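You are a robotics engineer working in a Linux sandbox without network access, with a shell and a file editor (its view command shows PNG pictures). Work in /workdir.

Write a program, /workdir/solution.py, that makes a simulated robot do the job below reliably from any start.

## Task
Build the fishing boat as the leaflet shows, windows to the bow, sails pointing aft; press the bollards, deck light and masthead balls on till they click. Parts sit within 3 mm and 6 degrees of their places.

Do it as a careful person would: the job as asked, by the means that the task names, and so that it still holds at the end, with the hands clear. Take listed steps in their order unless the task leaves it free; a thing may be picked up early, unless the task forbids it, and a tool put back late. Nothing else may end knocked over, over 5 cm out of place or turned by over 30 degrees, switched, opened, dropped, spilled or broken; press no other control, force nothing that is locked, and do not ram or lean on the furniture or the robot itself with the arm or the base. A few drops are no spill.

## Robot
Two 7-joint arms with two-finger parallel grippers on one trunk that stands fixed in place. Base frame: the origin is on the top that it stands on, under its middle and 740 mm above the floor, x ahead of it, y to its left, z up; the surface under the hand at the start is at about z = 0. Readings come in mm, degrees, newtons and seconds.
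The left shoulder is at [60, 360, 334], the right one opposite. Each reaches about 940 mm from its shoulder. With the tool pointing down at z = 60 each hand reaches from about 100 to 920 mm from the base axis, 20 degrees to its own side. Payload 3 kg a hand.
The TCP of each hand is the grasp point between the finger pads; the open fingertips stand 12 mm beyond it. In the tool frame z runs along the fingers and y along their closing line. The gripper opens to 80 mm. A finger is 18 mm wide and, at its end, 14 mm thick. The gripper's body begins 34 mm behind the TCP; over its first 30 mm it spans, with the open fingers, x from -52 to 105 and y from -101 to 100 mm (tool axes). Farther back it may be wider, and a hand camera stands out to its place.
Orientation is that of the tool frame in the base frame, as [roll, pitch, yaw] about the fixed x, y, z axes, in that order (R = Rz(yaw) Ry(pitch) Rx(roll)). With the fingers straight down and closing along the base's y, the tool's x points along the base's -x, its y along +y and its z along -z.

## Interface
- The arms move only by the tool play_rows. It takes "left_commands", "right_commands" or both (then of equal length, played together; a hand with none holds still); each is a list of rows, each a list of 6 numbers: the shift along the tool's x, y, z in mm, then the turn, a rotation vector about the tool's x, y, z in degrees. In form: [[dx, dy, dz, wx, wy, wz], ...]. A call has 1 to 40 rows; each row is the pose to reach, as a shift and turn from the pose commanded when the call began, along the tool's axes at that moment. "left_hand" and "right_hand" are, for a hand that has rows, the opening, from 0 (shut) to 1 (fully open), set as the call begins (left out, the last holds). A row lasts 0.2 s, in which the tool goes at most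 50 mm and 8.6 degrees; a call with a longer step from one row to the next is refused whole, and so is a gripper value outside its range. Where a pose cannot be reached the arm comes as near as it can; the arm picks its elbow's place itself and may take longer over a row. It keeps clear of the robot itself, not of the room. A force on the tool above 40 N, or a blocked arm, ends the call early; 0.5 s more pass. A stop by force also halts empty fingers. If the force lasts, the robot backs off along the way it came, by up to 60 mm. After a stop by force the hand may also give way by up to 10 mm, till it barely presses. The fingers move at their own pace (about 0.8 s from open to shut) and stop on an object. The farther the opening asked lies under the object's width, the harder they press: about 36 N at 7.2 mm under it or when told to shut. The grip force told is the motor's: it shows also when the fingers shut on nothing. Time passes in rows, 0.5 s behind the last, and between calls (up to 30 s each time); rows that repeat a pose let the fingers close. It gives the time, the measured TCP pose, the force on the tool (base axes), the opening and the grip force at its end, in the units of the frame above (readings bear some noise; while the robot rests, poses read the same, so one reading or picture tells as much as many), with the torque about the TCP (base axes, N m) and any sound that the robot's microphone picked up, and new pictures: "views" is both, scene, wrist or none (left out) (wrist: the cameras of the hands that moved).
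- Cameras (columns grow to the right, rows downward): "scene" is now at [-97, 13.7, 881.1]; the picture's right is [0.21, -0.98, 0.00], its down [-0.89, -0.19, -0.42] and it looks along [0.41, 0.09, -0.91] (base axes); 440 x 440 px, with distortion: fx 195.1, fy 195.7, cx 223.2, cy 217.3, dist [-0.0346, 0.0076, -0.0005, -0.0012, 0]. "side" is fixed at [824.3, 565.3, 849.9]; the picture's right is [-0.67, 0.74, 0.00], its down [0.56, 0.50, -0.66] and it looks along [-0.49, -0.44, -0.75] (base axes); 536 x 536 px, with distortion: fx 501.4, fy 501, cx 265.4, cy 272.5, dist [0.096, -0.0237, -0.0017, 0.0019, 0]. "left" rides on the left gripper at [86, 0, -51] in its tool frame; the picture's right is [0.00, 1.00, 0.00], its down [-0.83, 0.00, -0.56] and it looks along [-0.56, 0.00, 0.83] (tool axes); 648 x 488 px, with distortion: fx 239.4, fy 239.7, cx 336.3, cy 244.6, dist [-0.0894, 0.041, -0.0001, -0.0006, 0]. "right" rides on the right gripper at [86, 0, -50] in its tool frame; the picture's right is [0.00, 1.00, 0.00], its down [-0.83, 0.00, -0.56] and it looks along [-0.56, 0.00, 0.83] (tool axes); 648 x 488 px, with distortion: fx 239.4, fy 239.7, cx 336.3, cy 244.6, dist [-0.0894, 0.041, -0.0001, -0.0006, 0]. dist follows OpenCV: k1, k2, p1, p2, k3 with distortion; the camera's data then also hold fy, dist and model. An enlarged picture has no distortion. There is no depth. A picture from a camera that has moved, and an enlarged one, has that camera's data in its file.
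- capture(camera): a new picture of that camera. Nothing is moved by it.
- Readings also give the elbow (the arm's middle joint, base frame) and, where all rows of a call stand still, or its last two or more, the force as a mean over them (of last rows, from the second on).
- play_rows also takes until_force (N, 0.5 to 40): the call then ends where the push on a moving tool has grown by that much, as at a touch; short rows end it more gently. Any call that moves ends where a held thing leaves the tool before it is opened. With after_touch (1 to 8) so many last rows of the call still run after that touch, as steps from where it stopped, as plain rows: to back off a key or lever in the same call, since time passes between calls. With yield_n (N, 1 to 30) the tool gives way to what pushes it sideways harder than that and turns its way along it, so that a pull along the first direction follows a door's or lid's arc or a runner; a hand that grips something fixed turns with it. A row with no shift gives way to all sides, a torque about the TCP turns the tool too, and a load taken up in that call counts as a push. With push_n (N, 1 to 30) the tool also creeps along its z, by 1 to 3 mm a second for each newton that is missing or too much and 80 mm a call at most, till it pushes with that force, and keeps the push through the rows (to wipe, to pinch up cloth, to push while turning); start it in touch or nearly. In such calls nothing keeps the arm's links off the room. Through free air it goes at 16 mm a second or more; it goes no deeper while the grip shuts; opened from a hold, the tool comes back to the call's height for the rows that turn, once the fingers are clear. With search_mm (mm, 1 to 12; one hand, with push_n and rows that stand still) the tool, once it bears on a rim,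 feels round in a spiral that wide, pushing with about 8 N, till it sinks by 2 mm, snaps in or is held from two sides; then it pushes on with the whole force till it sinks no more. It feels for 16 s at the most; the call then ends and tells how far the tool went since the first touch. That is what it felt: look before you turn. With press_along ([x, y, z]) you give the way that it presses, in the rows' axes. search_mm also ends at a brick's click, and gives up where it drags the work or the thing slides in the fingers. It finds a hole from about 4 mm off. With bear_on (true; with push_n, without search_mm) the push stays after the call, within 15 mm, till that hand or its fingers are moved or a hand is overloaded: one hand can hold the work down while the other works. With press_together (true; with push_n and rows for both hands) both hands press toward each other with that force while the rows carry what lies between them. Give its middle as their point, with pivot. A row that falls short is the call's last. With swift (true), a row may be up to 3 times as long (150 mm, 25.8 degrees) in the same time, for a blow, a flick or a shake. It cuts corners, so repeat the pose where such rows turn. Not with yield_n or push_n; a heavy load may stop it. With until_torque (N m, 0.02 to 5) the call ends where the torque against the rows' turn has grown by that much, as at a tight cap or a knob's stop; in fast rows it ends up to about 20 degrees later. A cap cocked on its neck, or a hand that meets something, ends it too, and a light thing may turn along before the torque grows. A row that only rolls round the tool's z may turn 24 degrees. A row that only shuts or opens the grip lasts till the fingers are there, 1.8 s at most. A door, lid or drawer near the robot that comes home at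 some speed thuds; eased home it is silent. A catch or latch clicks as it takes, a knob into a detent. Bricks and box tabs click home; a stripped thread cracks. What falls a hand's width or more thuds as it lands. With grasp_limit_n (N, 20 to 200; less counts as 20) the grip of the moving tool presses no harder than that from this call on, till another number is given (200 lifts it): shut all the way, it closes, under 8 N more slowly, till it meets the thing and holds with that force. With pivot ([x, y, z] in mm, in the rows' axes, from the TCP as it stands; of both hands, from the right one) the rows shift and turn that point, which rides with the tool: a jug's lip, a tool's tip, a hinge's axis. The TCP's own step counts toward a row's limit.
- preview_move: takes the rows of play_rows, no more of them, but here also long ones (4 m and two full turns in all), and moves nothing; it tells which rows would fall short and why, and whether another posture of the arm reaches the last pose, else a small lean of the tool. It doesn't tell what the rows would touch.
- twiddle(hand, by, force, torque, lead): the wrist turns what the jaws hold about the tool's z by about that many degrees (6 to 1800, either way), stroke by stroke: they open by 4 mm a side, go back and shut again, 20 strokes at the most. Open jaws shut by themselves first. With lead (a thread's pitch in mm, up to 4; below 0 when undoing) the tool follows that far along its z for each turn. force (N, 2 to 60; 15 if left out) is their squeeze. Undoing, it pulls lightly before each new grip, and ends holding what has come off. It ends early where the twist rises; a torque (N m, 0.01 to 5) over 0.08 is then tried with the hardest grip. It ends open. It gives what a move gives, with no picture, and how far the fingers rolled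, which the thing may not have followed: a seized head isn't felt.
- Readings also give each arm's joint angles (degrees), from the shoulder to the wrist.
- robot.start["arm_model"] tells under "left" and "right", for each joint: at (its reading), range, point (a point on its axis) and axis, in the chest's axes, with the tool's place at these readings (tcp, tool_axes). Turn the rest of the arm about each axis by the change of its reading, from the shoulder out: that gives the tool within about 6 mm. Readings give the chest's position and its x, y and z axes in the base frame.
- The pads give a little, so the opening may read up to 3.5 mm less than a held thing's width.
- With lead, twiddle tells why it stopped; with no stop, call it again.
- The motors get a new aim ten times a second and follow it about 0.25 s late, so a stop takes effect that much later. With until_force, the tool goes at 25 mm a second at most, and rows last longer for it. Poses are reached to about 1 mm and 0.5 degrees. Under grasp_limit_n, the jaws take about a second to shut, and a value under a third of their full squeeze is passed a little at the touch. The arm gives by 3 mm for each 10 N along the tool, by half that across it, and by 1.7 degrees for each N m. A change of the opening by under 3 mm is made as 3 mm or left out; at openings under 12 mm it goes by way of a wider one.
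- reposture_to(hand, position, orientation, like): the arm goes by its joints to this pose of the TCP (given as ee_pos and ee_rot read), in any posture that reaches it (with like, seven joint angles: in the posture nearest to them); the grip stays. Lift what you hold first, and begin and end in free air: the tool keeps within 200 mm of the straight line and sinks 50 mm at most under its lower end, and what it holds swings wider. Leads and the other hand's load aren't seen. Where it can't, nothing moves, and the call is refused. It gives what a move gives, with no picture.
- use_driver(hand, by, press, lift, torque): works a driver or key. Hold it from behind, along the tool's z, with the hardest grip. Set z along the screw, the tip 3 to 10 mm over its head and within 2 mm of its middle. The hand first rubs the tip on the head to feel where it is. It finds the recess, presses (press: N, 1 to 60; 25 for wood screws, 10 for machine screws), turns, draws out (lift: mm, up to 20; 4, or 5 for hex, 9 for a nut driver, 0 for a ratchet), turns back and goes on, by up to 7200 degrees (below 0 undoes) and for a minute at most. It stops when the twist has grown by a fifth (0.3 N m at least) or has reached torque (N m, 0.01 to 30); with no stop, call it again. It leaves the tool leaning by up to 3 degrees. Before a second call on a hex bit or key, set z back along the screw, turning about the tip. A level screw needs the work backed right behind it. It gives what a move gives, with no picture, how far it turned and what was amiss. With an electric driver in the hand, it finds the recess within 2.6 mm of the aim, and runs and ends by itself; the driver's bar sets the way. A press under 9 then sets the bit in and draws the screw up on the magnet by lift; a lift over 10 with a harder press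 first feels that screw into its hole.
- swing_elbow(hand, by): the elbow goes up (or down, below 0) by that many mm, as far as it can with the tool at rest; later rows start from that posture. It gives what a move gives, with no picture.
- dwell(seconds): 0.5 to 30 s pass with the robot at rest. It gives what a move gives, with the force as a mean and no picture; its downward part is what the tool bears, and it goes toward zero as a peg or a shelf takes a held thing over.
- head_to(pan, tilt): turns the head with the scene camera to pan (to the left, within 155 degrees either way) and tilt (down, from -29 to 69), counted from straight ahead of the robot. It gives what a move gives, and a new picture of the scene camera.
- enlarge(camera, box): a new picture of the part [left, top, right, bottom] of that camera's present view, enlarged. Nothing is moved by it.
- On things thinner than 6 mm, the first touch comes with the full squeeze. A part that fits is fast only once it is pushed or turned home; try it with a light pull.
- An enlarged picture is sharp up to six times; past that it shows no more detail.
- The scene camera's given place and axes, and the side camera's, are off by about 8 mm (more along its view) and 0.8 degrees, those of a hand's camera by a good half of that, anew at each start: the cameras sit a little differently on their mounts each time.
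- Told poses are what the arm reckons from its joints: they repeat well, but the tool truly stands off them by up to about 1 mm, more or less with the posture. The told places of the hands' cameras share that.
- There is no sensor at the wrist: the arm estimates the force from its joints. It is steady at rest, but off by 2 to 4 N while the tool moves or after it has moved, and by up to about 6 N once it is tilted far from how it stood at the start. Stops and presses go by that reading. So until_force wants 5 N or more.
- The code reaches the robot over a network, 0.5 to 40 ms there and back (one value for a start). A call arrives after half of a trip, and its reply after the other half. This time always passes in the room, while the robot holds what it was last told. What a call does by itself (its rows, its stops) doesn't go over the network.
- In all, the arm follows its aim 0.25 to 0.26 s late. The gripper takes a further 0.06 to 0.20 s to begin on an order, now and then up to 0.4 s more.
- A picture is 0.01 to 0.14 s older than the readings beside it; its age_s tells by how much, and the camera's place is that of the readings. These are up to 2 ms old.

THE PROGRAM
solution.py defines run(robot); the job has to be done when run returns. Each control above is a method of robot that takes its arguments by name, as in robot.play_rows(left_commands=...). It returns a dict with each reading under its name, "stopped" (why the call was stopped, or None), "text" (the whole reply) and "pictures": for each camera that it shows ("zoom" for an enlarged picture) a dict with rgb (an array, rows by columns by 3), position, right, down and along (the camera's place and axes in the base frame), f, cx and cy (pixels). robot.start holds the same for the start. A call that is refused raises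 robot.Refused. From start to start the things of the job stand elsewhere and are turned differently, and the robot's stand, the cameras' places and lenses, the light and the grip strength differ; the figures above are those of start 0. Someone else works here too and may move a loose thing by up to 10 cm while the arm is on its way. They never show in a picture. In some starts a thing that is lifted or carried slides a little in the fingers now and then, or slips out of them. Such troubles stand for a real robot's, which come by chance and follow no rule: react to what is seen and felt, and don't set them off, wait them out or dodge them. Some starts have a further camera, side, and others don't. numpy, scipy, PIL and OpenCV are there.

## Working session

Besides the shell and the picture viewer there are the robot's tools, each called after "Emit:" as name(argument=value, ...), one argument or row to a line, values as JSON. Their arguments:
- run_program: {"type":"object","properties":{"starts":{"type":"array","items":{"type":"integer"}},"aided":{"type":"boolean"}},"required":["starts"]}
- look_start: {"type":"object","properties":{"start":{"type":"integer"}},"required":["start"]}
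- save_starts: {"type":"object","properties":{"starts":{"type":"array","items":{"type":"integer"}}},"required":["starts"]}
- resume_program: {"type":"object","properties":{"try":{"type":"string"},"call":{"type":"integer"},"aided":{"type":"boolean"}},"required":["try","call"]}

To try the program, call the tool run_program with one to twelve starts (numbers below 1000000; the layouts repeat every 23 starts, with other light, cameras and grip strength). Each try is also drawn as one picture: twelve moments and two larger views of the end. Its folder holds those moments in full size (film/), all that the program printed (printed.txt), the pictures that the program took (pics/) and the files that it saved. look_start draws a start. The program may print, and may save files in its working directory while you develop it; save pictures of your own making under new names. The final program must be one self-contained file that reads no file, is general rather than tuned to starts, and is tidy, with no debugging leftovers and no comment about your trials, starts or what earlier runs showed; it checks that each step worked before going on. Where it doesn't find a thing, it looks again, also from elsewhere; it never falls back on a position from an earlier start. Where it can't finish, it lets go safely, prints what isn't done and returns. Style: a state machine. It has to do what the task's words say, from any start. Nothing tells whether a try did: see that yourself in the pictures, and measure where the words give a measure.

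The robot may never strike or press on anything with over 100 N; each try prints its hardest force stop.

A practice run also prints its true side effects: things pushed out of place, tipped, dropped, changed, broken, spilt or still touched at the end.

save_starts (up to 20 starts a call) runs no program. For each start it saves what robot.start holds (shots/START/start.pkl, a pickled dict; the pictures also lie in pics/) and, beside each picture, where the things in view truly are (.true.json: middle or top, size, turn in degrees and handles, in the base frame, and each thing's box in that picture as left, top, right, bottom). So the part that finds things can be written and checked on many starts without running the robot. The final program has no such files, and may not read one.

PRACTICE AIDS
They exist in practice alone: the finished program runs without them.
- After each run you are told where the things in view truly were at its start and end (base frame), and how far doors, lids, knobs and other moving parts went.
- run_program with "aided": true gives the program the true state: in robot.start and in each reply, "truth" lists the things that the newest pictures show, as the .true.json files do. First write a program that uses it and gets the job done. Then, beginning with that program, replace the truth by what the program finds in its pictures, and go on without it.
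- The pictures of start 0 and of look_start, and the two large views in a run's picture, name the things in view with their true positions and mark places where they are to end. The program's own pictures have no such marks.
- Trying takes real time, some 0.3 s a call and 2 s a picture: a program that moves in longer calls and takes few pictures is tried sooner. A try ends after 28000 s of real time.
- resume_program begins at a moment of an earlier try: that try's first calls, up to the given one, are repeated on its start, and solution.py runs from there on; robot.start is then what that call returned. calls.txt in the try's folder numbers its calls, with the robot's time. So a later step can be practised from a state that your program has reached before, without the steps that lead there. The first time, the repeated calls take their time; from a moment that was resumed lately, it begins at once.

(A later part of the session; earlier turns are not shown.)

Emit:
run_program(
  starts=[2,3,4,6,7,8,9,10,11,12],
  aided=true,
)

```text
start 2: the program ran to its end; ended at 140 s after 123 calls; force stops 0; side effects: boat bollard is still touched; picture: runs/022_start2/film.png
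truly, at the start (base frame, mm): boat hull middle [282.0, 99.0, 68.0], turned -88.0 degrees; deckhouse middle [138.0, -198.0, 13.0], turned 69.0 degrees; wheelhouse middle [260.0, -379.0, 16.0], turned -7.0 degrees; cabin roof middle [148.0, -36.0, 8.0], turned 168.0 degrees; red side lamp middle [265.0, 487.0, 9.0], turned 96.0 degrees; green side lamp middle [289.0, 374.0, 9.0], turned -94.0 degrees; smokestack middle [506.0, -252.0, 23.0], turned 171.0 degrees; teal fish load middle [247.0, -154.0, 12.0], turned -38.0 degrees; orange fish load middle [393.0, -54.0, 12.0], turned -159.0 degrees; winch drum middle [414.0, 94.0, 11.0], turned -105.0 degrees; mast middle [430.0, 359.0, 82.0], turned -92.0 degrees; orange sail middle [361.0, 397.0, 54.0], turned -92.0 degrees; mast middle [435.0, 509.0, 82.0], turned -92.0 degrees; white sail middle [365.0, 501.0, 48.0], turned -92.0 degrees; mast collar middle [215.0, 336.0, 8.0], turned 19.0 degrees; deck light middle [245.0, -223.0, 8.0], turned 83.0 degrees
truly, at the end (base frame, mm): boat hull middle [282.0, 99.0, 68.0], turned -88.0 degrees; deckhouse middle [138.0, -198.0, 13.0], turned 69.0 degrees; wheelhouse middle [260.0, -379.0, 16.0], turned -7.0 degrees; cabin roof middle [148.0, -36.0, 8.0], turned 168.0 degrees; red side lamp middle [265.0, 487.0, 9.0], turned 96.0 degrees; green side lamp middle [289.0, 374.0, 9.0], turned -94.0 degrees; smokestack middle [506.0, -252.0, 23.0], turned 171.0 degrees; teal fish load middle [247.0, -154.0, 12.0], turned -38.0 degrees; orange fish load middle [393.0, -54.0, 12.0], turned -159.0 degrees; winch drum middle [288.0, -40.0, 73.0], turned -155.0 degrees; mast middle [430.0, 359.0, 82.0], turned -92.0 degrees; orange sail middle [361.0, 397.0, 54.0], turned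 -92.0 degrees; mast middle [435.0, 509.0, 82.0], turned -92.0 degrees; white sail middle [365.0, 501.0, 48.0], turned -92.0 degrees; mast collar middle [215.0, 336.0, 8.0], turned 19.0 degrees; deck light middle [245.0, -223.0, 8.0], turned 83.0 degrees
left 18 real 276 | 2 [74] take: the part is not where it was; CRASH f.bear_down(force, self.height() + 1.2)
    ~~~~~~~~~~~~~~^^^^^^^^^^^^^^^^^^^^^^^^^^^^
  File "solution.py", line 2465, in bear_down
    self.scout.measure_grip(self.hand, pressed=True)
    ~~~~~~~~~~~~~~~~~~~~~~~^^^^^^^^^^^^^^^^^^^^^^^^^
TypeError: _m() got an unexpected keyword argument 'pressed'

start 3: the program ran to its end; ended at 163 s after 120 calls; force stops 0; side effects: none; picture: runs/022_start3/film.png
truly, at the start (base frame, mm): boat hull middle [288.0, 55.0, 68.0], turned -90.0 degrees; deckhouse middle [217.0, -316.0, 13.0], turned 109.0 degrees; wheelhouse middle [456.0, -49.0, 16.0], turned 26.0 degrees; cabin roof middle [95.0, -175.0, 8.0], turned -119.0 degrees; red side lamp middle [429.0, 352.0, 9.0], turned 16.0 degrees; green side lamp middle [176.0, 403.0, 9.0], turned -78.0 degrees; smokestack middle [450.0, -247.0, 23.0], turned 58.0 degrees; teal fish load middle [429.0, -143.0, 12.0], turned -3.0 degrees; orange fish load middle [408.0, 70.0, 12.0], turned 96.0 degrees; winch drum middle [278.0, -207.0, 11.0], turned -127.0 degrees; mast middle [363.0, 430.0, 82.0], turned -66.0 degrees; orange sail middle [284.0, 434.0, 54.0], turned -66.0 degrees; mast middle [301.0, 567.0, 82.0], turned -66.0 degrees; white sail middle [242.0, 528.0, 48.0], turned -66.0 degrees; mast collar middle [491.0, 255.0, 8.0], turned -74.0 degrees; deck light middle [81.0, 43.0, 8.0], turned -80.0 degrees
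truly, at the end (base frame, mm): boat hull middle [288.0, 54.0, 68.0], turned -89.0 degrees; deckhouse middle [217.0, -316.0, 13.0], turned 109.0 degrees; wheelhouse middle [456.0, -49.0, 16.0], turned 26.0 degrees; cabin roof middle [95.0, -175.0, 8.0], turned -119.0 degrees; red side lamp middle [429.0, 352.0, 9.0], turned 16.0 degrees; green side lamp middle [176.0, 403.0, 9.0], turned -78.0 degrees; smokestack middle [450.0, -247.0, 23.0], turned 58.0 degrees; teal fish load middle [429.0, -143.0, 12.0], turned -3.0 degrees; orange fish load middle [408.0, 70.0, 12.0], turned 96.0 degrees; winch drum middle [289.0, -85.0, 73.0], turned -72.0 degrees; mast middle [363.0, 430.0, 82.0], turned -66.0 degrees; orange sail middle [284.0, 434.0, 54.0], turned -66.0 degrees; mast middle [301.0, 567.0, 82.0], turned -66.0 degrees; white sail middle [242.0, 528.0, 48.0], turned -66.0 degrees; mast collar middle [491.0, 255.0, 8.0], turned -74.0 degrees; deck light middle [81.0, 43.0, 8.0], turned -80.0 degrees
left 17 real 295 | 8 [115] carry: no place to park the left arm; [115] carry: no place to park the left arm; [115] carry: no place to park the left arm; [115] carry: no place to park the left arm

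start 4: the program ran to its end; ended at 106 s after 81 calls; force stops 0; side effects: boat winch is still touched; picture: runs/022_start4/film.png
truly, at the start (base frame, mm): boat hull middle [223.0, 17.0, 68.0], turned -103.0 degrees; deckhouse middle [260.0, -296.0, 13.0], turned -148.0 degrees; wheelhouse middle [18.0, -147.0, 16.0], turned -131.0 degrees; cabin roof middle [421.0, -184.0, 8.0], turned -1.0 degrees; red side lamp middle [169.0, 243.0, 9.0], turned -1.0 degrees; green side lamp middle [288.0, 237.0, 9.0], turned 96.0 degrees; smokestack middle [374.0, -10.0, 23.0], turned 39.0 degrees; teal fish load middle [250.0, -388.0, 12.0], turned 104.0 degrees; orange fish load middle [494.0, -175.0, 12.0], turned 157.0 degrees; winch drum middle [398.0, -259.0, 11.0], turned -18.0 degrees; mast middle [448.0, 264.0, 82.0], turned -94.0 degrees; orange sail middle [380.0, 304.0, 54.0], turned -94.0 degrees; mast middle [458.0, 413.0, 82.0], turned -94.0 degrees; white sail middle [388.0, 408.0, 48.0], turned -94.0 degrees; mast collar middle [236.0, 397.0, 8.0], turned -71.0 degrees; deck light middle [166.0, -383.0, 8.0], turned -143.0 degrees
truly, at the end (base frame, mm): boat hull middle [223.0, 17.0, 68.0], turned -103.0 degrees; deckhouse middle [260.0, -296.0, 13.0], turned -148.0 degrees; wheelhouse middle [18.0, -147.0, 16.0], turned -131.0 degrees; cabin roof middle [421.0, -184.0, 8.0], turned -1.0 degrees; red side lamp middle [169.0, 243.0, 9.0], turned -1.0 degrees; smokestack middle [374.0, -10.0, 23.0], turned 39.0 degrees; teal fish load middle [250.0, -388.0, 12.0], turned 104.0 degrees; orange fish load middle [494.0, -175.0, 12.0], turned 157.0 degrees; winch drum middle [188.0, -121.0, 91.0], turned -90.0 degrees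; mast middle [448.0, 264.0, 82.0], turned -94.0 degrees; orange sail middle [380.0, 304.0, 54.0], turned -94.0 degrees; mast middle [458.0, 413.0, 82.0], turned -94.0 degrees; white sail middle [388.0, 408.0, 48.0], turned -94.0 degrees; mast collar middle [236.0, 397.0, 8.0], turned -71.0 degrees; deck light middle [166.0, -383.0, 8.0], turned -143.0 degrees; bollard middle [406.0, 30.0, 9.0], turned 0.0 degrees
left 19 real 248 | 1 CRASH _PRESS, min(stop - height, 5))
    ~~~~~~~~~~~~~~^^^^^^^^^^^^^^^^^^^^^^^^^^^^^^^^^^^^^
  File "solution.py", line 2465, in bear_down
    self.scout.measure_grip(self.hand, pressed=True)
    ~~~~~~~~~~~~~~~~~~~~~~~^^^^^^^^^^^^^^^^^^^^^^^^^
TypeError: _m() got an unexpected keyword argument 'pressed'

start 6: the program ran to its end; ended at 151 s after 112 calls; force stops 0; side effects: boat bollard is still touched; picture: runs/022_start6/film.png
truly, at the start (base frame, mm): boat hull middle [287.0, 90.0, 68.0], turned -90.0 degrees; deckhouse middle [254.0, -197.0, 13.0], turned 1.0 degrees; wheelhouse middle [412.0, -202.0, 16.0], turned 171.0 degrees; cabin roof middle [46.0, -187.0, 8.0], turned -123.0 degrees; red side lamp middle [456.0, 266.0, 9.0], turned 133.0 degrees; green side lamp middle [190.0, 363.0, 9.0], turned 37.0 degrees; smokestack middle [461.0, -358.0, 23.0], turned -77.0 degrees; teal fish load middle [151.0, -91.0, 12.0], turned -122.0 degrees; orange fish load middle [479.0, -227.0, 12.0], turned -25.0 degrees; winch drum middle [161.0, 6.0, 11.0], turned 101.0 degrees; mast middle [442.0, 375.0, 82.0], turned -97.0 degrees; orange sail middle [377.0, 419.0, 54.0], turned -97.0 degrees; mast middle [460.0, 524.0, 82.0], turned -97.0 degrees; white sail middle [390.0, 522.0, 48.0], turned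 -97.0 degrees; mast collar middle [298.0, 448.0, 8.0], turned 40.0 degrees; deck light middle [259.0, -399.0, 8.0], turned -132.0 degrees
truly, at the end (base frame, mm): boat hull middle [287.0, 90.0, 68.0], turned -90.0 degrees; deckhouse middle [254.0, -197.0, 13.0], turned 1.0 degrees; wheelhouse middle [412.0, -202.0, 16.0], turned 171.0 degrees; cabin roof middle [46.0, -187.0, 8.0], turned -123.0 degrees; red side lamp middle [456.0, 266.0, 9.0], turned 133.0 degrees; green side lamp middle [190.0, 363.0, 9.0], turned 37.0 degrees; smokestack middle [461.0, -358.0, 23.0], turned -77.0 degrees; teal fish load middle [151.0, -91.0, 12.0], turned -122.0 degrees; orange fish load middle [479.0, -227.0, 12.0], turned -25.0 degrees; winch drum middle [288.0, -50.0, 73.0], turned 116.0 degrees; mast middle [442.0, 375.0, 82.0], turned -97.0 degrees; orange sail middle [377.0, 419.0, 54.0], turned -97.0 degrees; mast middle [460.0, 524.0, 82.0], turned -97.0 degrees; white sail middle [390.0, 522.0, 48.0], turned -97.0 degrees; mast collar middle [298.0, 448.0, 8.0], turned 40.0 degrees; deck light middle [259.0, -399.0, 8.0], turned -132.0 degrees
left 18 real 312 | 1 CRASH f.bear_down(force, self.height() + 1.2)
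    ~~~~~~~~~~~~~~^^^^^^^^^^^^^^^^^^^^^^^^^^^^
  File "solution.py", line 2465, in bear_down
    self.scout.measure_grip(self.hand, pressed=True)
    ~~~~~~~~~~~~~~~~~~~~~~~^^^^^^^^^^^^^^^^^^^^^^^^^
TypeError: _m() got an unexpected keyword argument 'pressed'

start 7: the program ran to its end; ended at 132 s after 112 calls; force stops 0; side effects: boat bollard is still touched; picture: runs/022_start7/film.png
truly, at the start (base frame, mm): boat hull middle [285.0, 40.0, 68.0], turned -90.0 degrees; deckhouse middle [150.0, -214.0, 13.0], turned 20.0 degrees; wheelhouse middle [97.0, -18.0, 16.0], turned 168.0 degrees; cabin roof middle [283.0, -199.0, 8.0], turned 127.0 degrees; red side lamp middle [172.0, 104.0, 9.0], turned 11.0 degrees; green side lamp middle [156.0, 272.0, 9.0], turned -146.0 degrees; smokestack middle [379.0, -442.0, 23.0], turned -139.0 degrees; teal fish load middle [463.0, -261.0, 12.0], turned -27.0 degrees; orange fish load middle [345.0, -301.0, 12.0], turned 32.0 degrees; winch drum middle [287.0, -291.0, 11.0], turned -14.0 degrees; mast middle [316.0, 334.0, 82.0], turned -104.0 degrees; orange sail middle [257.0, 386.0, 54.0], turned -104.0 degrees; mast middle [352.0, 480.0, 82.0], turned -104.0 degrees; white sail middle [282.0, 487.0, 48.0], turned -104.0 degrees; mast collar middle [534.0, 451.0, 8.0], turned 110.0 degrees; deck light middle [412.0, -13.0, 8.0], turned 101.0 degrees
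truly, at the end (base frame, mm): boat hull middle [285.0, 39.0, 68.0], turned -90.0 degrees; deckhouse middle [150.0, -214.0, 13.0], turned 20.0 degrees; wheelhouse middle [97.0, -18.0, 16.0], turned 168.0 degrees; cabin roof middle [283.0, -199.0, 8.0], turned 127.0 degrees; red side lamp middle [172.0, 104.0, 9.0], turned 11.0 degrees; green side lamp middle [156.0, 272.0, 9.0], turned -146.0 degrees; smokestack middle [379.0, -442.0, 23.0], turned -139.0 degrees; teal fish load middle [463.0, -261.0, 12.0], turned -27.0 degrees; orange fish load middle [345.0, -301.0, 12.0], turned 32.0 degrees; winch drum middle [285.0, -100.0, 73.0], turned 61.0 degrees; mast middle [316.0, 334.0, 82.0], turned -104.0 degrees; orange sail middle [257.0, 386.0, 54.0], turned -104.0 degrees; mast middle [352.0, 480.0, 82.0], turned -104.0 degrees; white sail middle [282.0, 487.0, 48.0], turned -104.0 degrees; mast collar middle [534.0, 451.0, 8.0], turned 110.0 degrees; deck light middle [412.0, -13.0, 8.0], turned 101.0 degrees
left 18 real 264 | 1 CRASH f.bear_down(force, self.height() + 1.2)
    ~~~~~~~~~~~~~~^^^^^^^^^^^^^^^^^^^^^^^^^^^^
  File "solution.py", line 2465, in bear_down
    self.scout.measure_grip(self.hand, pressed=True)
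    ~~~~~~~~~~~~~~~~~~~~~~~^^^^^^^^^^^^^^^^^^^^^^^^^
TypeError: _m() got an unexpected keyword argument 'pressed'

start 8: the program ran to its end; ended at 150 s after 114 calls; force stops 0; side effects: boat bollard is still touched; picture: runs/022_start8/film.png
truly, at the start (base frame, mm): boat hull middle [274.0, 70.0, 68.0], turned -87.0 degrees; deckhouse middle [309.0, -411.0, 13.0], turned 129.0 degrees; wheelhouse middle [72.0, -192.0, 16.0], turned 157.0 degrees; cabin roof middle [477.0, -67.0, 8.0], turned -123.0 degrees; red side lamp middle [498.0, 372.0, 9.0], turned 109.0 degrees; green side lamp middle [284.0, 375.0, 9.0], turned -95.0 degrees; smokestack middle [449.0, -243.0, 23.0], turned -73.0 degrees; teal fish load middle [165.0, 25.0, 12.0], turned 133.0 degrees; orange fish load middle [476.0, 117.0, 12.0], turned 156.0 degrees; winch drum middle [311.0, -288.0, 11.0], turned -143.0 degrees; mast middle [415.0, 360.0, 82.0], turned -90.0 degrees; orange sail middle [345.0, 396.0, 54.0], turned -90.0 degrees; mast middle [415.0, 510.0, 82.0], turned -90.0 degrees; white sail middle [345.0, 500.0, 48.0], turned -90.0 degrees; deck light middle [468.0, -328.0, 8.0], turned 87.0 degrees; bollard middle [377.0, 86.0, 9.0], turned -150.0 degrees
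truly, at the end (base frame, mm): boat hull middle [274.0, 70.0, 68.0], turned -87.0 degrees; deckhouse middle [309.0, -411.0, 13.0], turned 129.0 degrees; wheelhouse middle [72.0, -192.0, 16.0], turned 157.0 degrees; cabin roof middle [477.0, -67.0, 8.0], turned -123.0 degrees; red side lamp middle [498.0, 372.0, 9.0], turned 109.0 degrees; green side lamp middle [284.0, 375.0, 9.0], turned -95.0 degrees; smokestack middle [449.0, -243.0, 23.0], turned -73.0 degrees; teal fish load middle [165.0, 25.0, 12.0], turned 133.0 degrees; orange fish load middle [476.0, 117.0, 12.0], turned 156.0 degrees; winch drum middle [281.0, -69.0, 73.0], turned 144.0 degrees; mast middle [415.0, 360.0, 82.0], turned -90.0 degrees; orange sail middle [345.0, 396.0, 54.0], turned -90.0 degrees; mast middle [415.0, 510.0, 82.0], turned -90.0 degrees; white sail middle [345.0, 500.0, 48.0], turned -90.0 degrees; mast collar middle [77.0, 488.0, 8.0], turned 151.0 degrees; deck light middle [468.0, -328.0, 8.0], turned 87.0 degrees
left 18 real 310 | 1 CRASH f.bear_down(force, self.height() + 1.2)
    ~~~~~~~~~~~~~~^^^^^^^^^^^^^^^^^^^^^^^^^^^^
  File "solution.py", line 2465, in bear_down
    self.scout.measure_grip(self.hand, pressed=True)
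    ~~~~~~~~~~~~~~~~~~~~~~~^^^^^^^^^^^^^^^^^^^^^^^^^
TypeError: _m() got an unexpected keyword argument 'pressed'

start 9: the program ran to its end; ended at 183 s after 119 calls; force stops 0; side effects: none; picture: runs/022_start9/film.png
truly, at the start (base frame, mm): boat hull middle [272.0, 96.0, 68.0], turned -88.0 degrees; deckhouse middle [323.0, -319.0, 13.0], turned 134.0 degrees; wheelhouse middle [41.0, -188.0, 16.0], turned -138.0 degrees; cabin roof middle [280.0, -149.0, 8.0], turned 18.0 degrees; red side lamp middle [514.0, 158.0, 9.0], turned -64.0 degrees; green side lamp middle [265.0, 398.0, 9.0], turned -100.0 degrees; smokestack middle [375.0, -156.0, 23.0], turned 108.0 degrees; teal fish load middle [465.0, -163.0, 12.0], turned 118.0 degrees; orange fish load middle [563.0, -292.0, 12.0], turned 23.0 degrees; winch drum middle [144.0, -209.0, 11.0], turned 142.0 degrees; mast middle [415.0, 346.0, 82.0], turned -88.0 degrees; orange sail middle [343.0, 379.0, 54.0], turned -88.0 degrees; mast middle [408.0, 496.0, 82.0], turned -88.0 degrees; white sail middle [339.0, 483.0, 48.0], turned -88.0 degrees; mast collar middle [171.0, 358.0, 8.0], turned -156.0 degrees; deck light middle [465.0, 156.0, 8.0], turned 172.0 degrees
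truly, at the end (base frame, mm): boat hull middle [272.0, 96.0, 68.0], turned -88.0 degrees; deckhouse middle [323.0, -319.0, 13.0], turned 134.0 degrees; wheelhouse middle [41.0, -188.0, 16.0], turned -138.0 degrees; cabin roof middle [280.0, -149.0, 8.0], turned 18.0 degrees; red side lamp middle [514.0, 158.0, 9.0], turned -64.0 degrees; green side lamp middle [265.0, 398.0, 9.0], turned -100.0 degrees; smokestack middle [375.0, -156.0, 23.0], turned 108.0 degrees; teal fish load middle [465.0, -163.0, 12.0], turned 118.0 degrees; orange fish load middle [563.0, -292.0, 12.0], turned 23.0 degrees; winch drum middle [69.0, -222.0, 11.0], turned 136.0 degrees; mast middle [415.0, 346.0, 82.0], turned -88.0 degrees; orange sail middle [343.0, 379.0, 54.0], turned -88.0 degrees; mast middle [408.0, 496.0, 82.0], turned -88.0 degrees; white sail middle [339.0, 483.0, 48.0], turned -88.0 degrees; mast collar middle [171.0, 358.0, 8.0], turned -156.0 degrees; deck light middle [465.0, 156.0, 8.0], turned 172.0 degrees
left 19 real 322 | 6 [80] approach: no free way for the left arm; [88] take: the fingers didn't get round the part; [108] take: the part is not where it was; [114] take: the fingers didn't get round the part

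start 10: the program ran to its end; ended at 113 s after 101 calls; force stops 0; side effects: boat bollard is still touched; picture: runs/022_start10/film.png
truly, at the start (base frame, mm): boat hull middle [285.0, -111.0, 68.0], turned -90.0 degrees; deckhouse middle [342.0, -579.0, 13.0], turned 71.0 degrees; wheelhouse middle [425.0, -244.0, 16.0], turned 72.0 degrees; cabin roof middle [90.0, -233.0, 8.0], turned 14.0 degrees; red side lamp middle [163.0, -12.0, 9.0], turned 150.0 degrees; green side lamp middle [338.0, 114.0, 9.0], turned -166.0 degrees; smokestack middle [375.0, -425.0, 23.0], turned -120.0 degrees; teal fish load middle [407.0, -23.0, 12.0], turned 40.0 degrees; orange fish load middle [313.0, -340.0, 12.0], turned 82.0 degrees; winch drum middle [426.0, -314.0, 11.0], turned 84.0 degrees; mast middle [389.0, 191.0, 82.0], turned -77.0 degrees; orange sail middle [313.0, 210.0, 54.0], turned -77.0 degrees; mast middle [356.0, 337.0, 82.0], turned -77.0 degrees; white sail middle [290.0, 312.0, 48.0], turned -77.0 degrees; mast collar middle [575.0, 186.0, 8.0], turned 80.0 degrees; deck light middle [247.0, -491.0, 8.0], turned -114.0 degrees
truly, at the end (base frame, mm): boat hull middle [285.0, -111.0, 68.0], turned -90.0 degrees; deckhouse middle [342.0, -579.0, 13.0], turned 71.0 degrees; wheelhouse middle [425.0, -244.0, 16.0], turned 72.0 degrees; cabin roof middle [90.0, -233.0, 8.0], turned 14.0 degrees; red side lamp middle [163.0, -12.0, 9.0], turned 150.0 degrees; green side lamp middle [338.0, 114.0, 9.0], turned -166.0 degrees; smokestack middle [375.0, -425.0, 23.0], turned -120.0 degrees; teal fish load middle [407.0, -23.0, 12.0], turned 40.0 degrees; orange fish load middle [313.0, -340.0, 12.0], turned 82.0 degrees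; winch drum middle [285.0, -250.0, 73.0], turned 39.0 degrees; mast middle [389.0, 191.0, 82.0], turned -77.0 degrees; orange sail middle [313.0, 210.0, 54.0], turned -77.0 degrees; mast middle [356.0, 337.0, 82.0], turned -77.0 degrees; white sail middle [290.0, 312.0, 48.0], turned -77.0 degrees; mast collar middle [575.0, 186.0, 8.0], turned 80.0 degrees; deck light middle [247.0, -491.0, 8.0], turned -114.0 degrees
left 18 real 224 | 1 CRASH f.bear_down(force, self.height() + 1.2)
    ~~~~~~~~~~~~~~^^^^^^^^^^^^^^^^^^^^^^^^^^^^
  File "solution.py", line 2465, in bear_down
    self.scout.measure_grip(self.hand, pressed=True)
    ~~~~~~~~~~~~~~~~~~~~~~~^^^^^^^^^^^^^^^^^^^^^^^^^
TypeError: _m() got an unexpected keyword argument 'pressed'

start 11: the program ran to its end; ended at 139 s after 111 calls; force stops 0; side effects: boat bollard is still touched; picture: runs/022_start11/film.png
truly, at the start (base frame, mm): boat hull middle [258.0, 48.0, 68.0], turned -89.0 degrees; deckhouse middle [443.0, -336.0, 13.0], turned -78.0 degrees; wheelhouse middle [249.0, -294.0, 16.0], turned -93.0 degrees; cabin roof middle [521.0, -177.0, 8.0], turned 100.0 degrees; red side lamp middle [390.0, 169.0, 9.0], turned -25.0 degrees; green side lamp middle [391.0, 92.0, 9.0], turned 151.0 degrees; smokestack middle [412.0, -151.0, 23.0], turned -150.0 degrees; teal fish load middle [390.0, -63.0, 12.0], turned 108.0 degrees; orange fish load middle [355.0, -172.0, 12.0], turned 10.0 degrees; winch drum middle [155.0, -72.0, 11.0], turned 137.0 degrees; mast middle [338.0, 399.0, 82.0], turned -87.0 degrees; orange sail middle [266.0, 431.0, 54.0], turned -87.0 degrees; mast middle [330.0, 549.0, 82.0], turned -87.0 degrees; white sail middle [260.0, 535.0, 48.0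], turned -87.0 degrees; mast collar middle [498.0, 440.0, 8.0], turned 72.0 degrees; deck light middle [298.0, -392.0, 8.0], turned -27.0 degrees
truly, at the end (base frame, mm): boat hull middle [258.0, 48.0, 68.0], turned -89.0 degrees; deckhouse middle [443.0, -336.0, 13.0], turned -78.0 degrees; wheelhouse middle [249.0, -294.0, 16.0], turned -93.0 degrees; cabin roof middle [521.0, -177.0, 8.0], turned 100.0 degrees; red side lamp middle [390.0, 169.0, 9.0], turned -25.0 degrees; green side lamp middle [391.0, 92.0, 9.0], turned 151.0 degrees; smokestack middle [412.0, -151.0, 23.0], turned -150.0 degrees; teal fish load middle [390.0, -63.0, 12.0], turned 108.0 degrees; orange fish load middle [355.0, -172.0, 12.0], turned 10.0 degrees; winch drum middle [261.0, -92.0, 73.0], turned -133.0 degrees; mast middle [338.0, 399.0, 82.0], turned -87.0 degrees; orange sail middle [266.0, 431.0, 54.0], turned -87.0 degrees; mast middle [330.0, 549.0, 82.0], turned -87.0 degrees; white sail middle [260.0, 535.0, 48.0], turned -87.0 degrees; mast collar middle [498.0, 440.0, 8.0], turned 72.0 degrees; deck light middle [298.0, -392.0, 8.0], turned -27.0 degrees
left 18 real 266 | 1 CRASH f.bear_down(force, self.height() + 1.2)
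    ~~~~~~~~~~~~~~^^^^^^^^^^^^^^^^^^^^^^^^^^^^
  File "solution.py", line 2465, in bear_down
    self.scout.measure_grip(self.hand, pressed=True)
    ~~~~~~~~~~~~~~~~~~~~~~~^^^^^^^^^^^^^^^^^^^^^^^^^
TypeError: _m() got an unexpected keyword argument 'pressed'

start 12: the program ran to its end; ended at 119 s after 98 calls; force stops 0; side effects: boat bollard is still touched; picture: runs/022_start12/film.png
truly, at the start (base frame, mm): boat hull middle [295.0, 3.0, 68.0], turned -88.0 degrees; deckhouse middle [48.0, -111.0, 13.0], turned 36.0 degrees; wheelhouse middle [335.0, -375.0, 16.0], turned 155.0 degrees; cabin roof middle [175.0, -126.0, 8.0], turned 85.0 degrees; red side lamp middle [95.0, 75.0, 9.0], turned -39.0 degrees; green side lamp middle [167.0, 157.0, 9.0], turned -86.0 degrees; smokestack middle [463.0, -114.0, 23.0], turned -26.0 degrees; teal fish load middle [173.0, -277.0, 12.0], turned -47.0 degrees; orange fish load middle [361.0, -279.0, 12.0], turned -16.0 degrees; winch drum middle [412.0, -342.0, 11.0], turned 153.0 degrees; mast middle [461.0, 268.0, 82.0], turned -114.0 degrees; orange sail middle [411.0, 330.0, 54.0], turned -114.0 degrees; mast middle [522.0, 405.0, 82.0], turned -114.0 degrees; white sail middle [453.0, 425.0, 48.0], turned -114.0 degrees; mast collar middle [277.0, 297.0, 8.0], turned -173.0 degrees; deck light middle [216.0, -397.0, 8.0], turned -89.0 degrees
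truly, at the end (base frame, mm): boat hull middle [295.0, 3.0, 68.0], turned -88.0 degrees; deckhouse middle [48.0, -111.0, 13.0], turned 36.0 degrees; wheelhouse middle [335.0, -375.0, 16.0], turned 155.0 degrees; cabin roof middle [175.0, -126.0, 8.0], turned 85.0 degrees; red side lamp middle [95.0, 75.0, 9.0], turned -39.0 degrees; green side lamp middle [167.0, 157.0, 9.0], turned -86.0 degrees; smokestack middle [463.0, -114.0, 23.0], turned -26.0 degrees; teal fish load middle [173.0, -277.0, 12.0], turned -47.0 degrees; orange fish load middle [361.0, -279.0, 12.0], turned -16.0 degrees; winch drum middle [300.0, -136.0, 73.0], turned 110.0 degrees; mast middle [461.0, 268.0, 82.0], turned -114.0 degrees; orange sail middle [411.0, 330.0, 54.0], turned -114.0 degrees; mast middle [522.0, 405.0, 82.0], turned -114.0 degrees; white sail middle [453.0, 425.0, 48.0], turned -114.0 degrees; mast collar middle [277.0, 297.0, 8.0], turned -173.0 degrees; deck light middle [216.0, -397.0, 8.0], turned -89.0 degrees
left 18 real 258 | 1 CRASH f.bear_down(force, self.height() + 1.2)
    ~~~~~~~~~~~~~~^^^^^^^^^^^^^^^^^^^^^^^^^^^^
  File "solution.py", line 2465, in bear_down
    self.scout.measure_grip(self.hand, pressed=True)
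    ~~~~~~~~~~~~~~~~~~~~~~~^^^^^^^^^^^^^^^^^^^^^^^^^
TypeError: _m() got an unexpected keyword argument 'pressed'
```

```bash
cd /workdir && sed -i 's/^def _m(s,h):/def _m(s,h,**k):/; s/r=_mg(s,h); P=/r=_mg(s,h,**k); P=/' dev/tail.py && grep -n "_mg(s\|def _m" dev/tail.py | cut -c1-80; for s in 2 3 4 6 7 8 9 10 11 12; do echo "-- $s: $(grep BLOCKED runs/022_start$s/log.txt | sed 's/BLOCKED//' | uniq | head -7 | tr '\n' ';' | cut -c1-420)"; done; echo; awk '/^\[(7[0-9]|8[0-9]|9[0-9]|1[01][0-9])\]/' runs/022_start9/log.txt | grep -v "track\|examine\|ringed\|identify" | cut -c1-210 | head -70
```

```text
73:def _m(s,h,**k):
74:    g=h.grip; t0=time.process_time(); r=_mg(s,h,**k); P=h.load.pose; Q=h.pose
-- 2: [74]  the part is not where it was;
-- 3: [51]  the part is not where it was;[115]  no place to park the left arm;
-- 4: 
-- 6: 
-- 7: 
-- 8: 
-- 9: [67]  no free way for the right arm;[80]  no free way for the left arm;[88]  the fingers didn't get round the part;[108]  the part is not where it was;[114]  the fingers didn't get round the part;
-- 10: 
-- 11: 
-- 12: 

[70]   find: left 2 legs p1.0 to [ 50.  29.  28. 125.   3.  25. -77.] tcp [ 146. -209.   92.] 0.2s
[76] == search winch drum t=102
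[76]   next_target: [ 150. -200.    0.] missing ['winch drum'] 0.0s
[76]   find: left 2 legs p1.0 to [ 27.  15.  51. 117. -18.  54. -93.] tcp [ 216. -200.  261.] 0.1s
[80] == search winch drum t=106
[80] == plan winch drum t=106
[80]   transfer: left cost 17.5 (pick 16.1 place 1.4) w22/34 grip [ 1.9  0.  17.9] tilt 28 slant 28/28 q [159.  57. -60. 125.  88.  22. -22.] -> [  58.   19.    3.  124.    0.   66. -177.] z 80 idle 0 0.2s
[80] == approach winch drum t=106
[80]   find: left NONE 5.6s
[80] BLOCKED no free way for the left arm
[80] == recover winch drum t=106
[80] == search winch drum t=106
[80] == plan winch drum t=106
[80]   transfer: left cost 18.0 (pick 16.6 place 1.4) w22/34 grip [ 1.9  0.  17.9] tilt 28 slant 28/28 q [-14. -70. 112. 125.  96.  34. -22.] -> [  58.   19.    3.  124.    0.   66. -177.] z 80 idle 0 0.2s
[80] == approach winch drum t=106
[80]   find: left NONE 5.4s
[80] BLOCKED no free way for the left arm
[80] == recover winch drum t=106
[80] == search winch drum t=106
[80] == plan winch drum t=106
[80]   transfer: NONE 0.2s
[80]   transfer: ASIDE winch drum left cost 18.6 (pick 15.5 place 3.0) w22/37 grip [ 1.2  0.  18.2][0, 1, 0, 5, 0, -3] tilt 23 slant 24/23 q [ 26.  49.  61. 125. -97.  39.  97.] -> [ 58.  24.  13. 140. -33.  -5
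[80]   transfer: left cost 4.7 (pick 4.5 place 0.2) w22/34 grip [ 0.  0. 17.] tilt 0 slant 0/0 q [ 63.  23.  14. 129. -11.  29.  -4.] -> [ 63.   7.  -1. 146.   0.  28.   3.] z 79 idle 0 0.3s
[80] == approach winch drum t=106
[80]   find: left 3 legs p1.0 to [ 26.  49.  61. 125. -97.  39.  97.] tcp [  70. -221.   93.] 0.4s
[87]   find_again: (68.74 -222.15 0.00 | yaw 0.0 lean 0.0) 0.1s
[87] == take winch drum t=134
[88] BLOCKED the fingers didn't get round the part
[88] == recover winch drum t=136
[89] == search winch drum t=137
[89]   next_target: [ 330. -320.    0.] missing ['deckhouse'] 0.0s
[89]   find: left 4 legs p0.5 to [59. 45.  8. 61. 11. 82. 63.] tcp [ 334. -320.  269.] 1.3s
[97] == search winch drum t=146
[97] == plan winch drum t=146
[97]   transfer: NONE 0.2s
[97]   transfer: ASIDE winch drum left cost 17.2 (pick 15.0 place 2.3) w22/39 grip [ 1.  0. 19.][0, 2, 0, 8, 0, 0] tilt 21 slant 23/21 q [ 49.  32.  34. 126. -78.  15.  88.] -> [ 54.  24.  17. 139. -36.  -2.  1
[97]   transfer: left cost 4.0 (pick 3.8 place 0.2) w22/34 grip [ 0.  0. 17.] tilt 0 slant 0/0 q [ 59.  23.  18. 129. -14.  30. -17.] -> [ 63.   7.  -1. 146.   0.  28.   3.] z 79 idle 0 0.2s
[97] == approach winch drum t=146
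[97]   find: left 3 legs p1.0 to [ 49.  32.  34. 126. -78.  15.  88.] tcp [  70. -220.   94.] 0.5s
[104]   find_again: (68.75 -222.11 -0.00 | yaw 0.0 lean 0.0) 0.1s
[104] == take winch drum t=159
[106]   triangulate: 2 (68.71 -222.06 0.05 | yaw 120.0 lean 0.0) share 0.93 in tool [18.74, 5.04, 49.95]
[108]   triangulate: 3 (68.70 -222.04 0.07 | yaw 120.0 lean 0.0) share 0.00 in tool [5.95, 0.6, 18.47]
[108] BLOCKED the part is not where it was
[108] == recover winch drum t=163
[109] == search winch drum t=165
[109] == plan winch drum t=165
[109]   transfer: NONE 0.2s
[109]   transfer: ASIDE winch drum left cost 17.4 (pick 14.6 place 2.8) w22/41 grip [ 1.5  0.  18.9][0, 3, 0, 7, 0, -2] tilt 23 slant 24/23 q [ 44.  34.  39. 126. -85.  20.  95.] -> [ 57.  23.  14. 140. -33.  -
[109]   transfer: left cost 4.2 (pick 4.0 place 0.2) w22/34 grip [ 0.  0. 17.] tilt 0 slant 0/0 q [ 59.  23.  18. 129. -14.  30. -17.] -> [ 63.   7.  -1. 146.   0.  28.   3.] z 79 idle 0 0.2s
[109] == approach winch drum t=165
[109]   find: left 1 legs p1.0 to [ 44.  34.  39. 126. -85.  20.  95.] tcp [  70. -219.   94.] 0.0s
[113]   find_again: (68.78 -221.92 -0.00 | yaw 0.0 lean 0.0) 0.1s
[113] == take winch drum t=171
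[114] BLOCKED the fingers didn't get round the part
[114] == recover winch drum t=173
[115] == search winch drum t=174
[115] == give_up winch drum t=174
[115] == finish winch drum t=174
[115]   find: left 2 legs p0.8 to [  0. -45.   0. 105.   0. 120. -45.] tcp [274. 360. 672.] 0.9s
[119] END sim 183 real 322 cpu 70
```

```bash
cd /workdir && awk '/^\[5[0-9]\]/{f=1} /^\[77\]|next_target: \[ 150. -200/{if(f)exit} f' runs/022_start9/log.txt | grep -v "track\|ringed" | cut -c1-230 | tail -24; grep -A1 "\[88\] l\|\[114\] l" runs/022_start9/log.txt | cut -c1-330; echo ---- 3; grep -B12 -m1 "no place to park" runs/022_start3/log.txt | cut -c1-250;  grep -B4 -m1 "not where" runs/022_start3/log.txt | cut -c1-200; echo ---- 2;  grep -B5 -m1 "not where" runs/022_start2/log.txt | cut -c1-200
```

```text
[59] == approach winch drum t=56
[59]   find: right 2 legs p1.0 to [ 34.  75.  63.  77. -41.  53. -66.] tcp [191. 377.  93.] 0.1s
   [62] REFUSED reposture_to it found no way there; nothing moved
[62]   find: right 3 legs p0.0 to [ 34.  75.  63.  77. -41.  53. -66.] tcp [191. 377.  93.] 2.8s
   [65] REFUSED reposture_to it found no way there; nothing moved
[65]   find: right 1 legs p1.0 to [ 34.  75.  63.  77. -41.  53. -66.] tcp [191. 377.  93.] 0.0s
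   [66] REFUSED reposture_to it found no way there; nothing moved
[66]   find: right 1 legs p1.0 to [ 34.  75.  63.  77. -41.  53. -66.] tcp [191. 377.  93.] 0.0s
   [67] REFUSED reposture_to it found no way there; nothing moved
[67] BLOCKED no free way for the right arm
[67] == recover winch drum t=90
[67] == search winch drum t=90
[67] == plan winch drum t=90
[67]   transfer: left cost 7.3 (pick 5.3 place 0.9) w22/34 grip [ 1.  -0.  16.9] tilt 15 slant 15/15 q [ 50.  29.  28. 125.   3.  25. -77.] -> [  59.   12.    2.  134.    1.   49. -177.] z 79 idle 0 0.3s
[67] == approach winch drum t=90
[67]   find: right 2 legs p1.0 to [  0. -45.   0. 105.   0. 120. -45.] tcp [ 274. -360.  672.] 0.4s
[70]   find: left 2 legs p1.0 to [ 50.  29.  28. 125.   3.  25. -77.] tcp [ 146. -209.   92.] 0.2s
   [74] l rows1 [0. 0. 0. 0. 0. 0.] left_hand=0.42 -> [145.4, -208.9, 91.7] F [0.3, 1.0, 0.6] w 34.3 0.0 
[76]   examine: winch drum (73.30 -221.16 0.00 | yaw 0.0 lean 0.0) cover 0.60 share 0.28 0.1s
[76]   examine: wheelhouse (69.31 -200.08 0.00 | yaw -95.8 lean 0.0) cover 0.45 share 0.09 0.1s
[76]   examine: deck light (75.47 -230.23 8.00 | yaw 123.1 lean 90.0) cover 0.63 share 0.39 0.1s
[76]   examine: mast collar (75.01 -219.49 -0.00 | yaw 0.0 lean 0.0) cover 0.49 share 0.36 0.0s
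[76]   identify: [  78.  -219.3   12. ] r17 STRANGER 0.5s
[76] == search winch drum t=102
   [88] l rows4 [16.5  3.8 36.5  0.2  0.  -0.2] until_force=10 -> [69.1, -220.7, 70.3] F [2.4, 0.3, 0.5] w 37.4 0.1 left hand out of reach, approached as far as the arm can: row 3 (row 3: the arm would meet the robot's body; short by 8.0 mm and 0.0 degrees)
[88] BLOCKED the fingers didn't get round the part
--
   [114] l rows4 [15.7  4.  37.   0.3  0.1 -0.4] until_force=10 -> [69.9, -219.6, 63.5] F [0.7, 0.9, 1.1] w 40.5 0.1 left hand out of reach, approached as far as the arm can: row 4 (row 4: the arm would meet the robot's body; short by 10.0 mm and 0.0 degrees)
[114] BLOCKED the fingers didn't get round the part
---- 3
[104]   find: right 2 legs p1.0 to [ 48.  44.  27. 103.  13.  19. 113.] tcp [252. 320.  90.] 0.1s
   [107] r rows1 [0. 0. 0. 0. 0. 0.] right_hand=0.34 -> [252.5, 320.6, 90.6] F [-1.6, -1.1, 0.9] w 27.3 0.0 
[109]   examine: port bollard (251.28 322.44 0.00 | yaw -0.0 lean 0.0) cover 0.81 share 0.70 0.1s
[109]   find_again: (251.28 322.44 0.00 | yaw -0.0 lean 0.0) 0.1s
[109] == take starboard bollard t=143
   [110] r rows4 [-18.2  -0.6  36.2   0.2   0.3  -0. ] until_force=10 -> [251.3, 320.8, 50.0] F [-1.0, -0.5, 1.1] w 27.3 0.0 
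[111]   triangulate: 2 (251.22 322.50 0.40 | yaw 120.0 lean 0.0) share 0.69 in tool [-21.81, 0.66, 44.68]
   [112] r rows7 [-16.2   0.6  30.3  -0.2  -0.2   0. ] until_force=10 -> [251.3, 321.2, 15.3] F [-1.3, -0.6, 1.3] w 27.3 0.1 
[113]   triangulate: 3 (251.16 322.56 0.61 | yaw 120.0 lean 0.0) share 0.68 in tool [-5.88, 0.45, 13.95]
   [114] r rows1 [0. 0. 0. 0. 0. 0.] right_hand=0.0 -> [251.3, 321.2, 15.4] F [-1.3, -0.5, 1.4] w 13.6 27.3 
   [115] r rows7 [ 35.8  -0.2 -66.5   0.    0.    0. ]  -> [251.2, 320.7, 91.0] F [-1.5, -1.6, 0.0] w 13.6 27.2 
[115] == carry starboard bollard t=151
[115] BLOCKED no place to park the left arm
[49]   find_again: (277.92 -208.34 -0.00 | yaw -0.0 lean 0.0) 0.1s
[49] == take winch drum t=70
   [50] l rows4 [-0.1 -0.8 39.6  0.1 -0.2  0.1] until_force=10 -> [277.9, -208.3, 52.4] F [0.1, 0.6, 0.4] w 34.5 0.0 
[51]   triangulate: 2 (277.90 -208.25 -0.15 | yaw 105.0 lean 0.0) share 0.01 in tool [-0.14, -0.07, 52.41]
[51] BLOCKED the part is not where it was
---- 2
[72]   examine: winch drum (413.48 94.18 0.00 | yaw -0.0 lean 0.0) cover 0.89 share 0.84 0.1s
[72]   find_again: (413.48 94.18 0.00 | yaw -0.0 lean 0.0) 0.1s
[72] == take winch drum t=89
   [73] l rows4 [ 0.2 -1.8 40.1  0.1  0.2 -0.1] until_force=10 -> [413.3, 94.3, 51.9] F [1.4, 0.5, 0.4] w 33.9 0.1 
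[74]   triangulate: 2 (413.73 94.09 0.43 | yaw 165.0 lean 0.0) share 0.06 in tool [0.74, 0.11, 51.79]
[74] BLOCKED the part is not where it was
```

```bash
cd /workdir && ls && ls runs | tail -20 && wc -l src/*.py && cat dev/ev.py
```

```text
bak
build.py
dev
mont.py
pics
runs
shots
solution.py
src
start0
v
020_start0
020_start1
020_start2
020_start9
021_start0
021_start1
021_start2
021_start4
021_start5
021_start9
022_start10
022_start11
022_start12
022_start2
022_start3
022_start4
022_start6
022_start7
022_start8
022_start9
    91 src/a_geometry.py
   151 src/b_shapes.py
   245 src/c_vision.py
   166 src/d_kit.py
   172 src/e_arm.py
   243 src/f_world.py
   354 src/g_plan.py
   202 src/h_hand.py
    21 src/head.py
   472 src/i_scout.py
   487 src/j_builder.py
  2604 total
# offline access to the looks of a run: looks(RUN) -> events; stage(e) -> (builder, hand, view) as at that look
import sys,io; A=sys.argv[1:]; sys.argv=['x']; exec(open('/workdir/dev/replay.py').read().split("if __name__")[0])
LOG=io.StringIO()
class R: n=0
REC=R
calls_of=functools.cache(calls_of)
def runs(*specs): return [f'{int(d.split("/")[-1][:3])}_{d.split("start")[-1]}' for s in specs for d in sorted(glob.glob(f'/workdir/runs/{int(s.split("_")[0]):03d}_start{(s+"_*").split("_")[1]}'))]
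@functools.cache
def looks(run):
    f=open(rundir(run)+'/events.pkl','rb'); out=[]
    while True:
        try: out.append(dict(pickle.load(f),run=run))
        except EOFError: return out
def at(run,call): return next(e for e in looks(run) if e['call']==call)
@functools.cache
def builder(run):
    F=Fake(run); F.by={c[0]:c for c in F.c}; b=Builder(F); b.fake=F; return b
class One:
    Refused=Exception
    def __init__(s,r): s.r=r
    def __getattr__(s,n): return lambda **k:s.r
def stage(e):
    b=builder(e['run']); W=b.world; by=restore(W,e); b.by=by
    for h in b.hands.values():
        d=e['hands'][h.name]; h.correction,h.mount,h.green=(np.array(d[k]) for k in('correction','mount','green'))
        h.load=by.get(d['load']); h.grip=None if d['grip'] is None else np.array(d['grip']); W.postures[h.arm]=np.array(d['q']); W.openings[h.arm]=e['open'][h.name]
    b.todo=[s for s in STEPS if s.name not in e['done']]; b.scout.tumbled={s.kind for s in STEPS if s.name in e['tumbled']}
    h=next(h for h in b.hands.values() if h.name==e['by']); r=with_pics(e['run'],e['call'],b.fake.by[e['call']][3])
    h.robot=One(r); h.pose=np.eye(4)
    v=_look(h,*(() if h.name in r['pictures'] else (np.array([0.,0,200]),50))).balance(e['green']); v.call=e['call']
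    return b,h,v
def truth_at(run,call):
    c=[c for c in calls_of(run) if c[0]<=call and isinstance(c[3],dict) and c[3].get('truth')]; return c[-1][3]['truth']
def crop(v,shape,poses,S=300,label='',grow=.62):
    px=v.project(carry(poses[0],shape.corners)); c=(px.min(0)+px.max(0))/2; r=np.ptp(px,axis=0).max()*grow; sc=min(S/2/r,6)
    im=draw(v,[(shape,p) for p in poses],sc)
    im=cv2.getRectSubPix(im,(S,S),tuple((c*sc).tolist())); cv2.putText(im,label,(3,14),0,.45,(255,255,0),1); return im
def sheet(ims,cols,path='/workdir/v/a.png'):
    ims=list(ims)
    while len(ims)%cols: ims.append(0*ims[0])
    cv2.imwrite(path,np.vstack([np.hstack(ims[i:i+cols]) for i in range(0,len(ims),cols)]))
```

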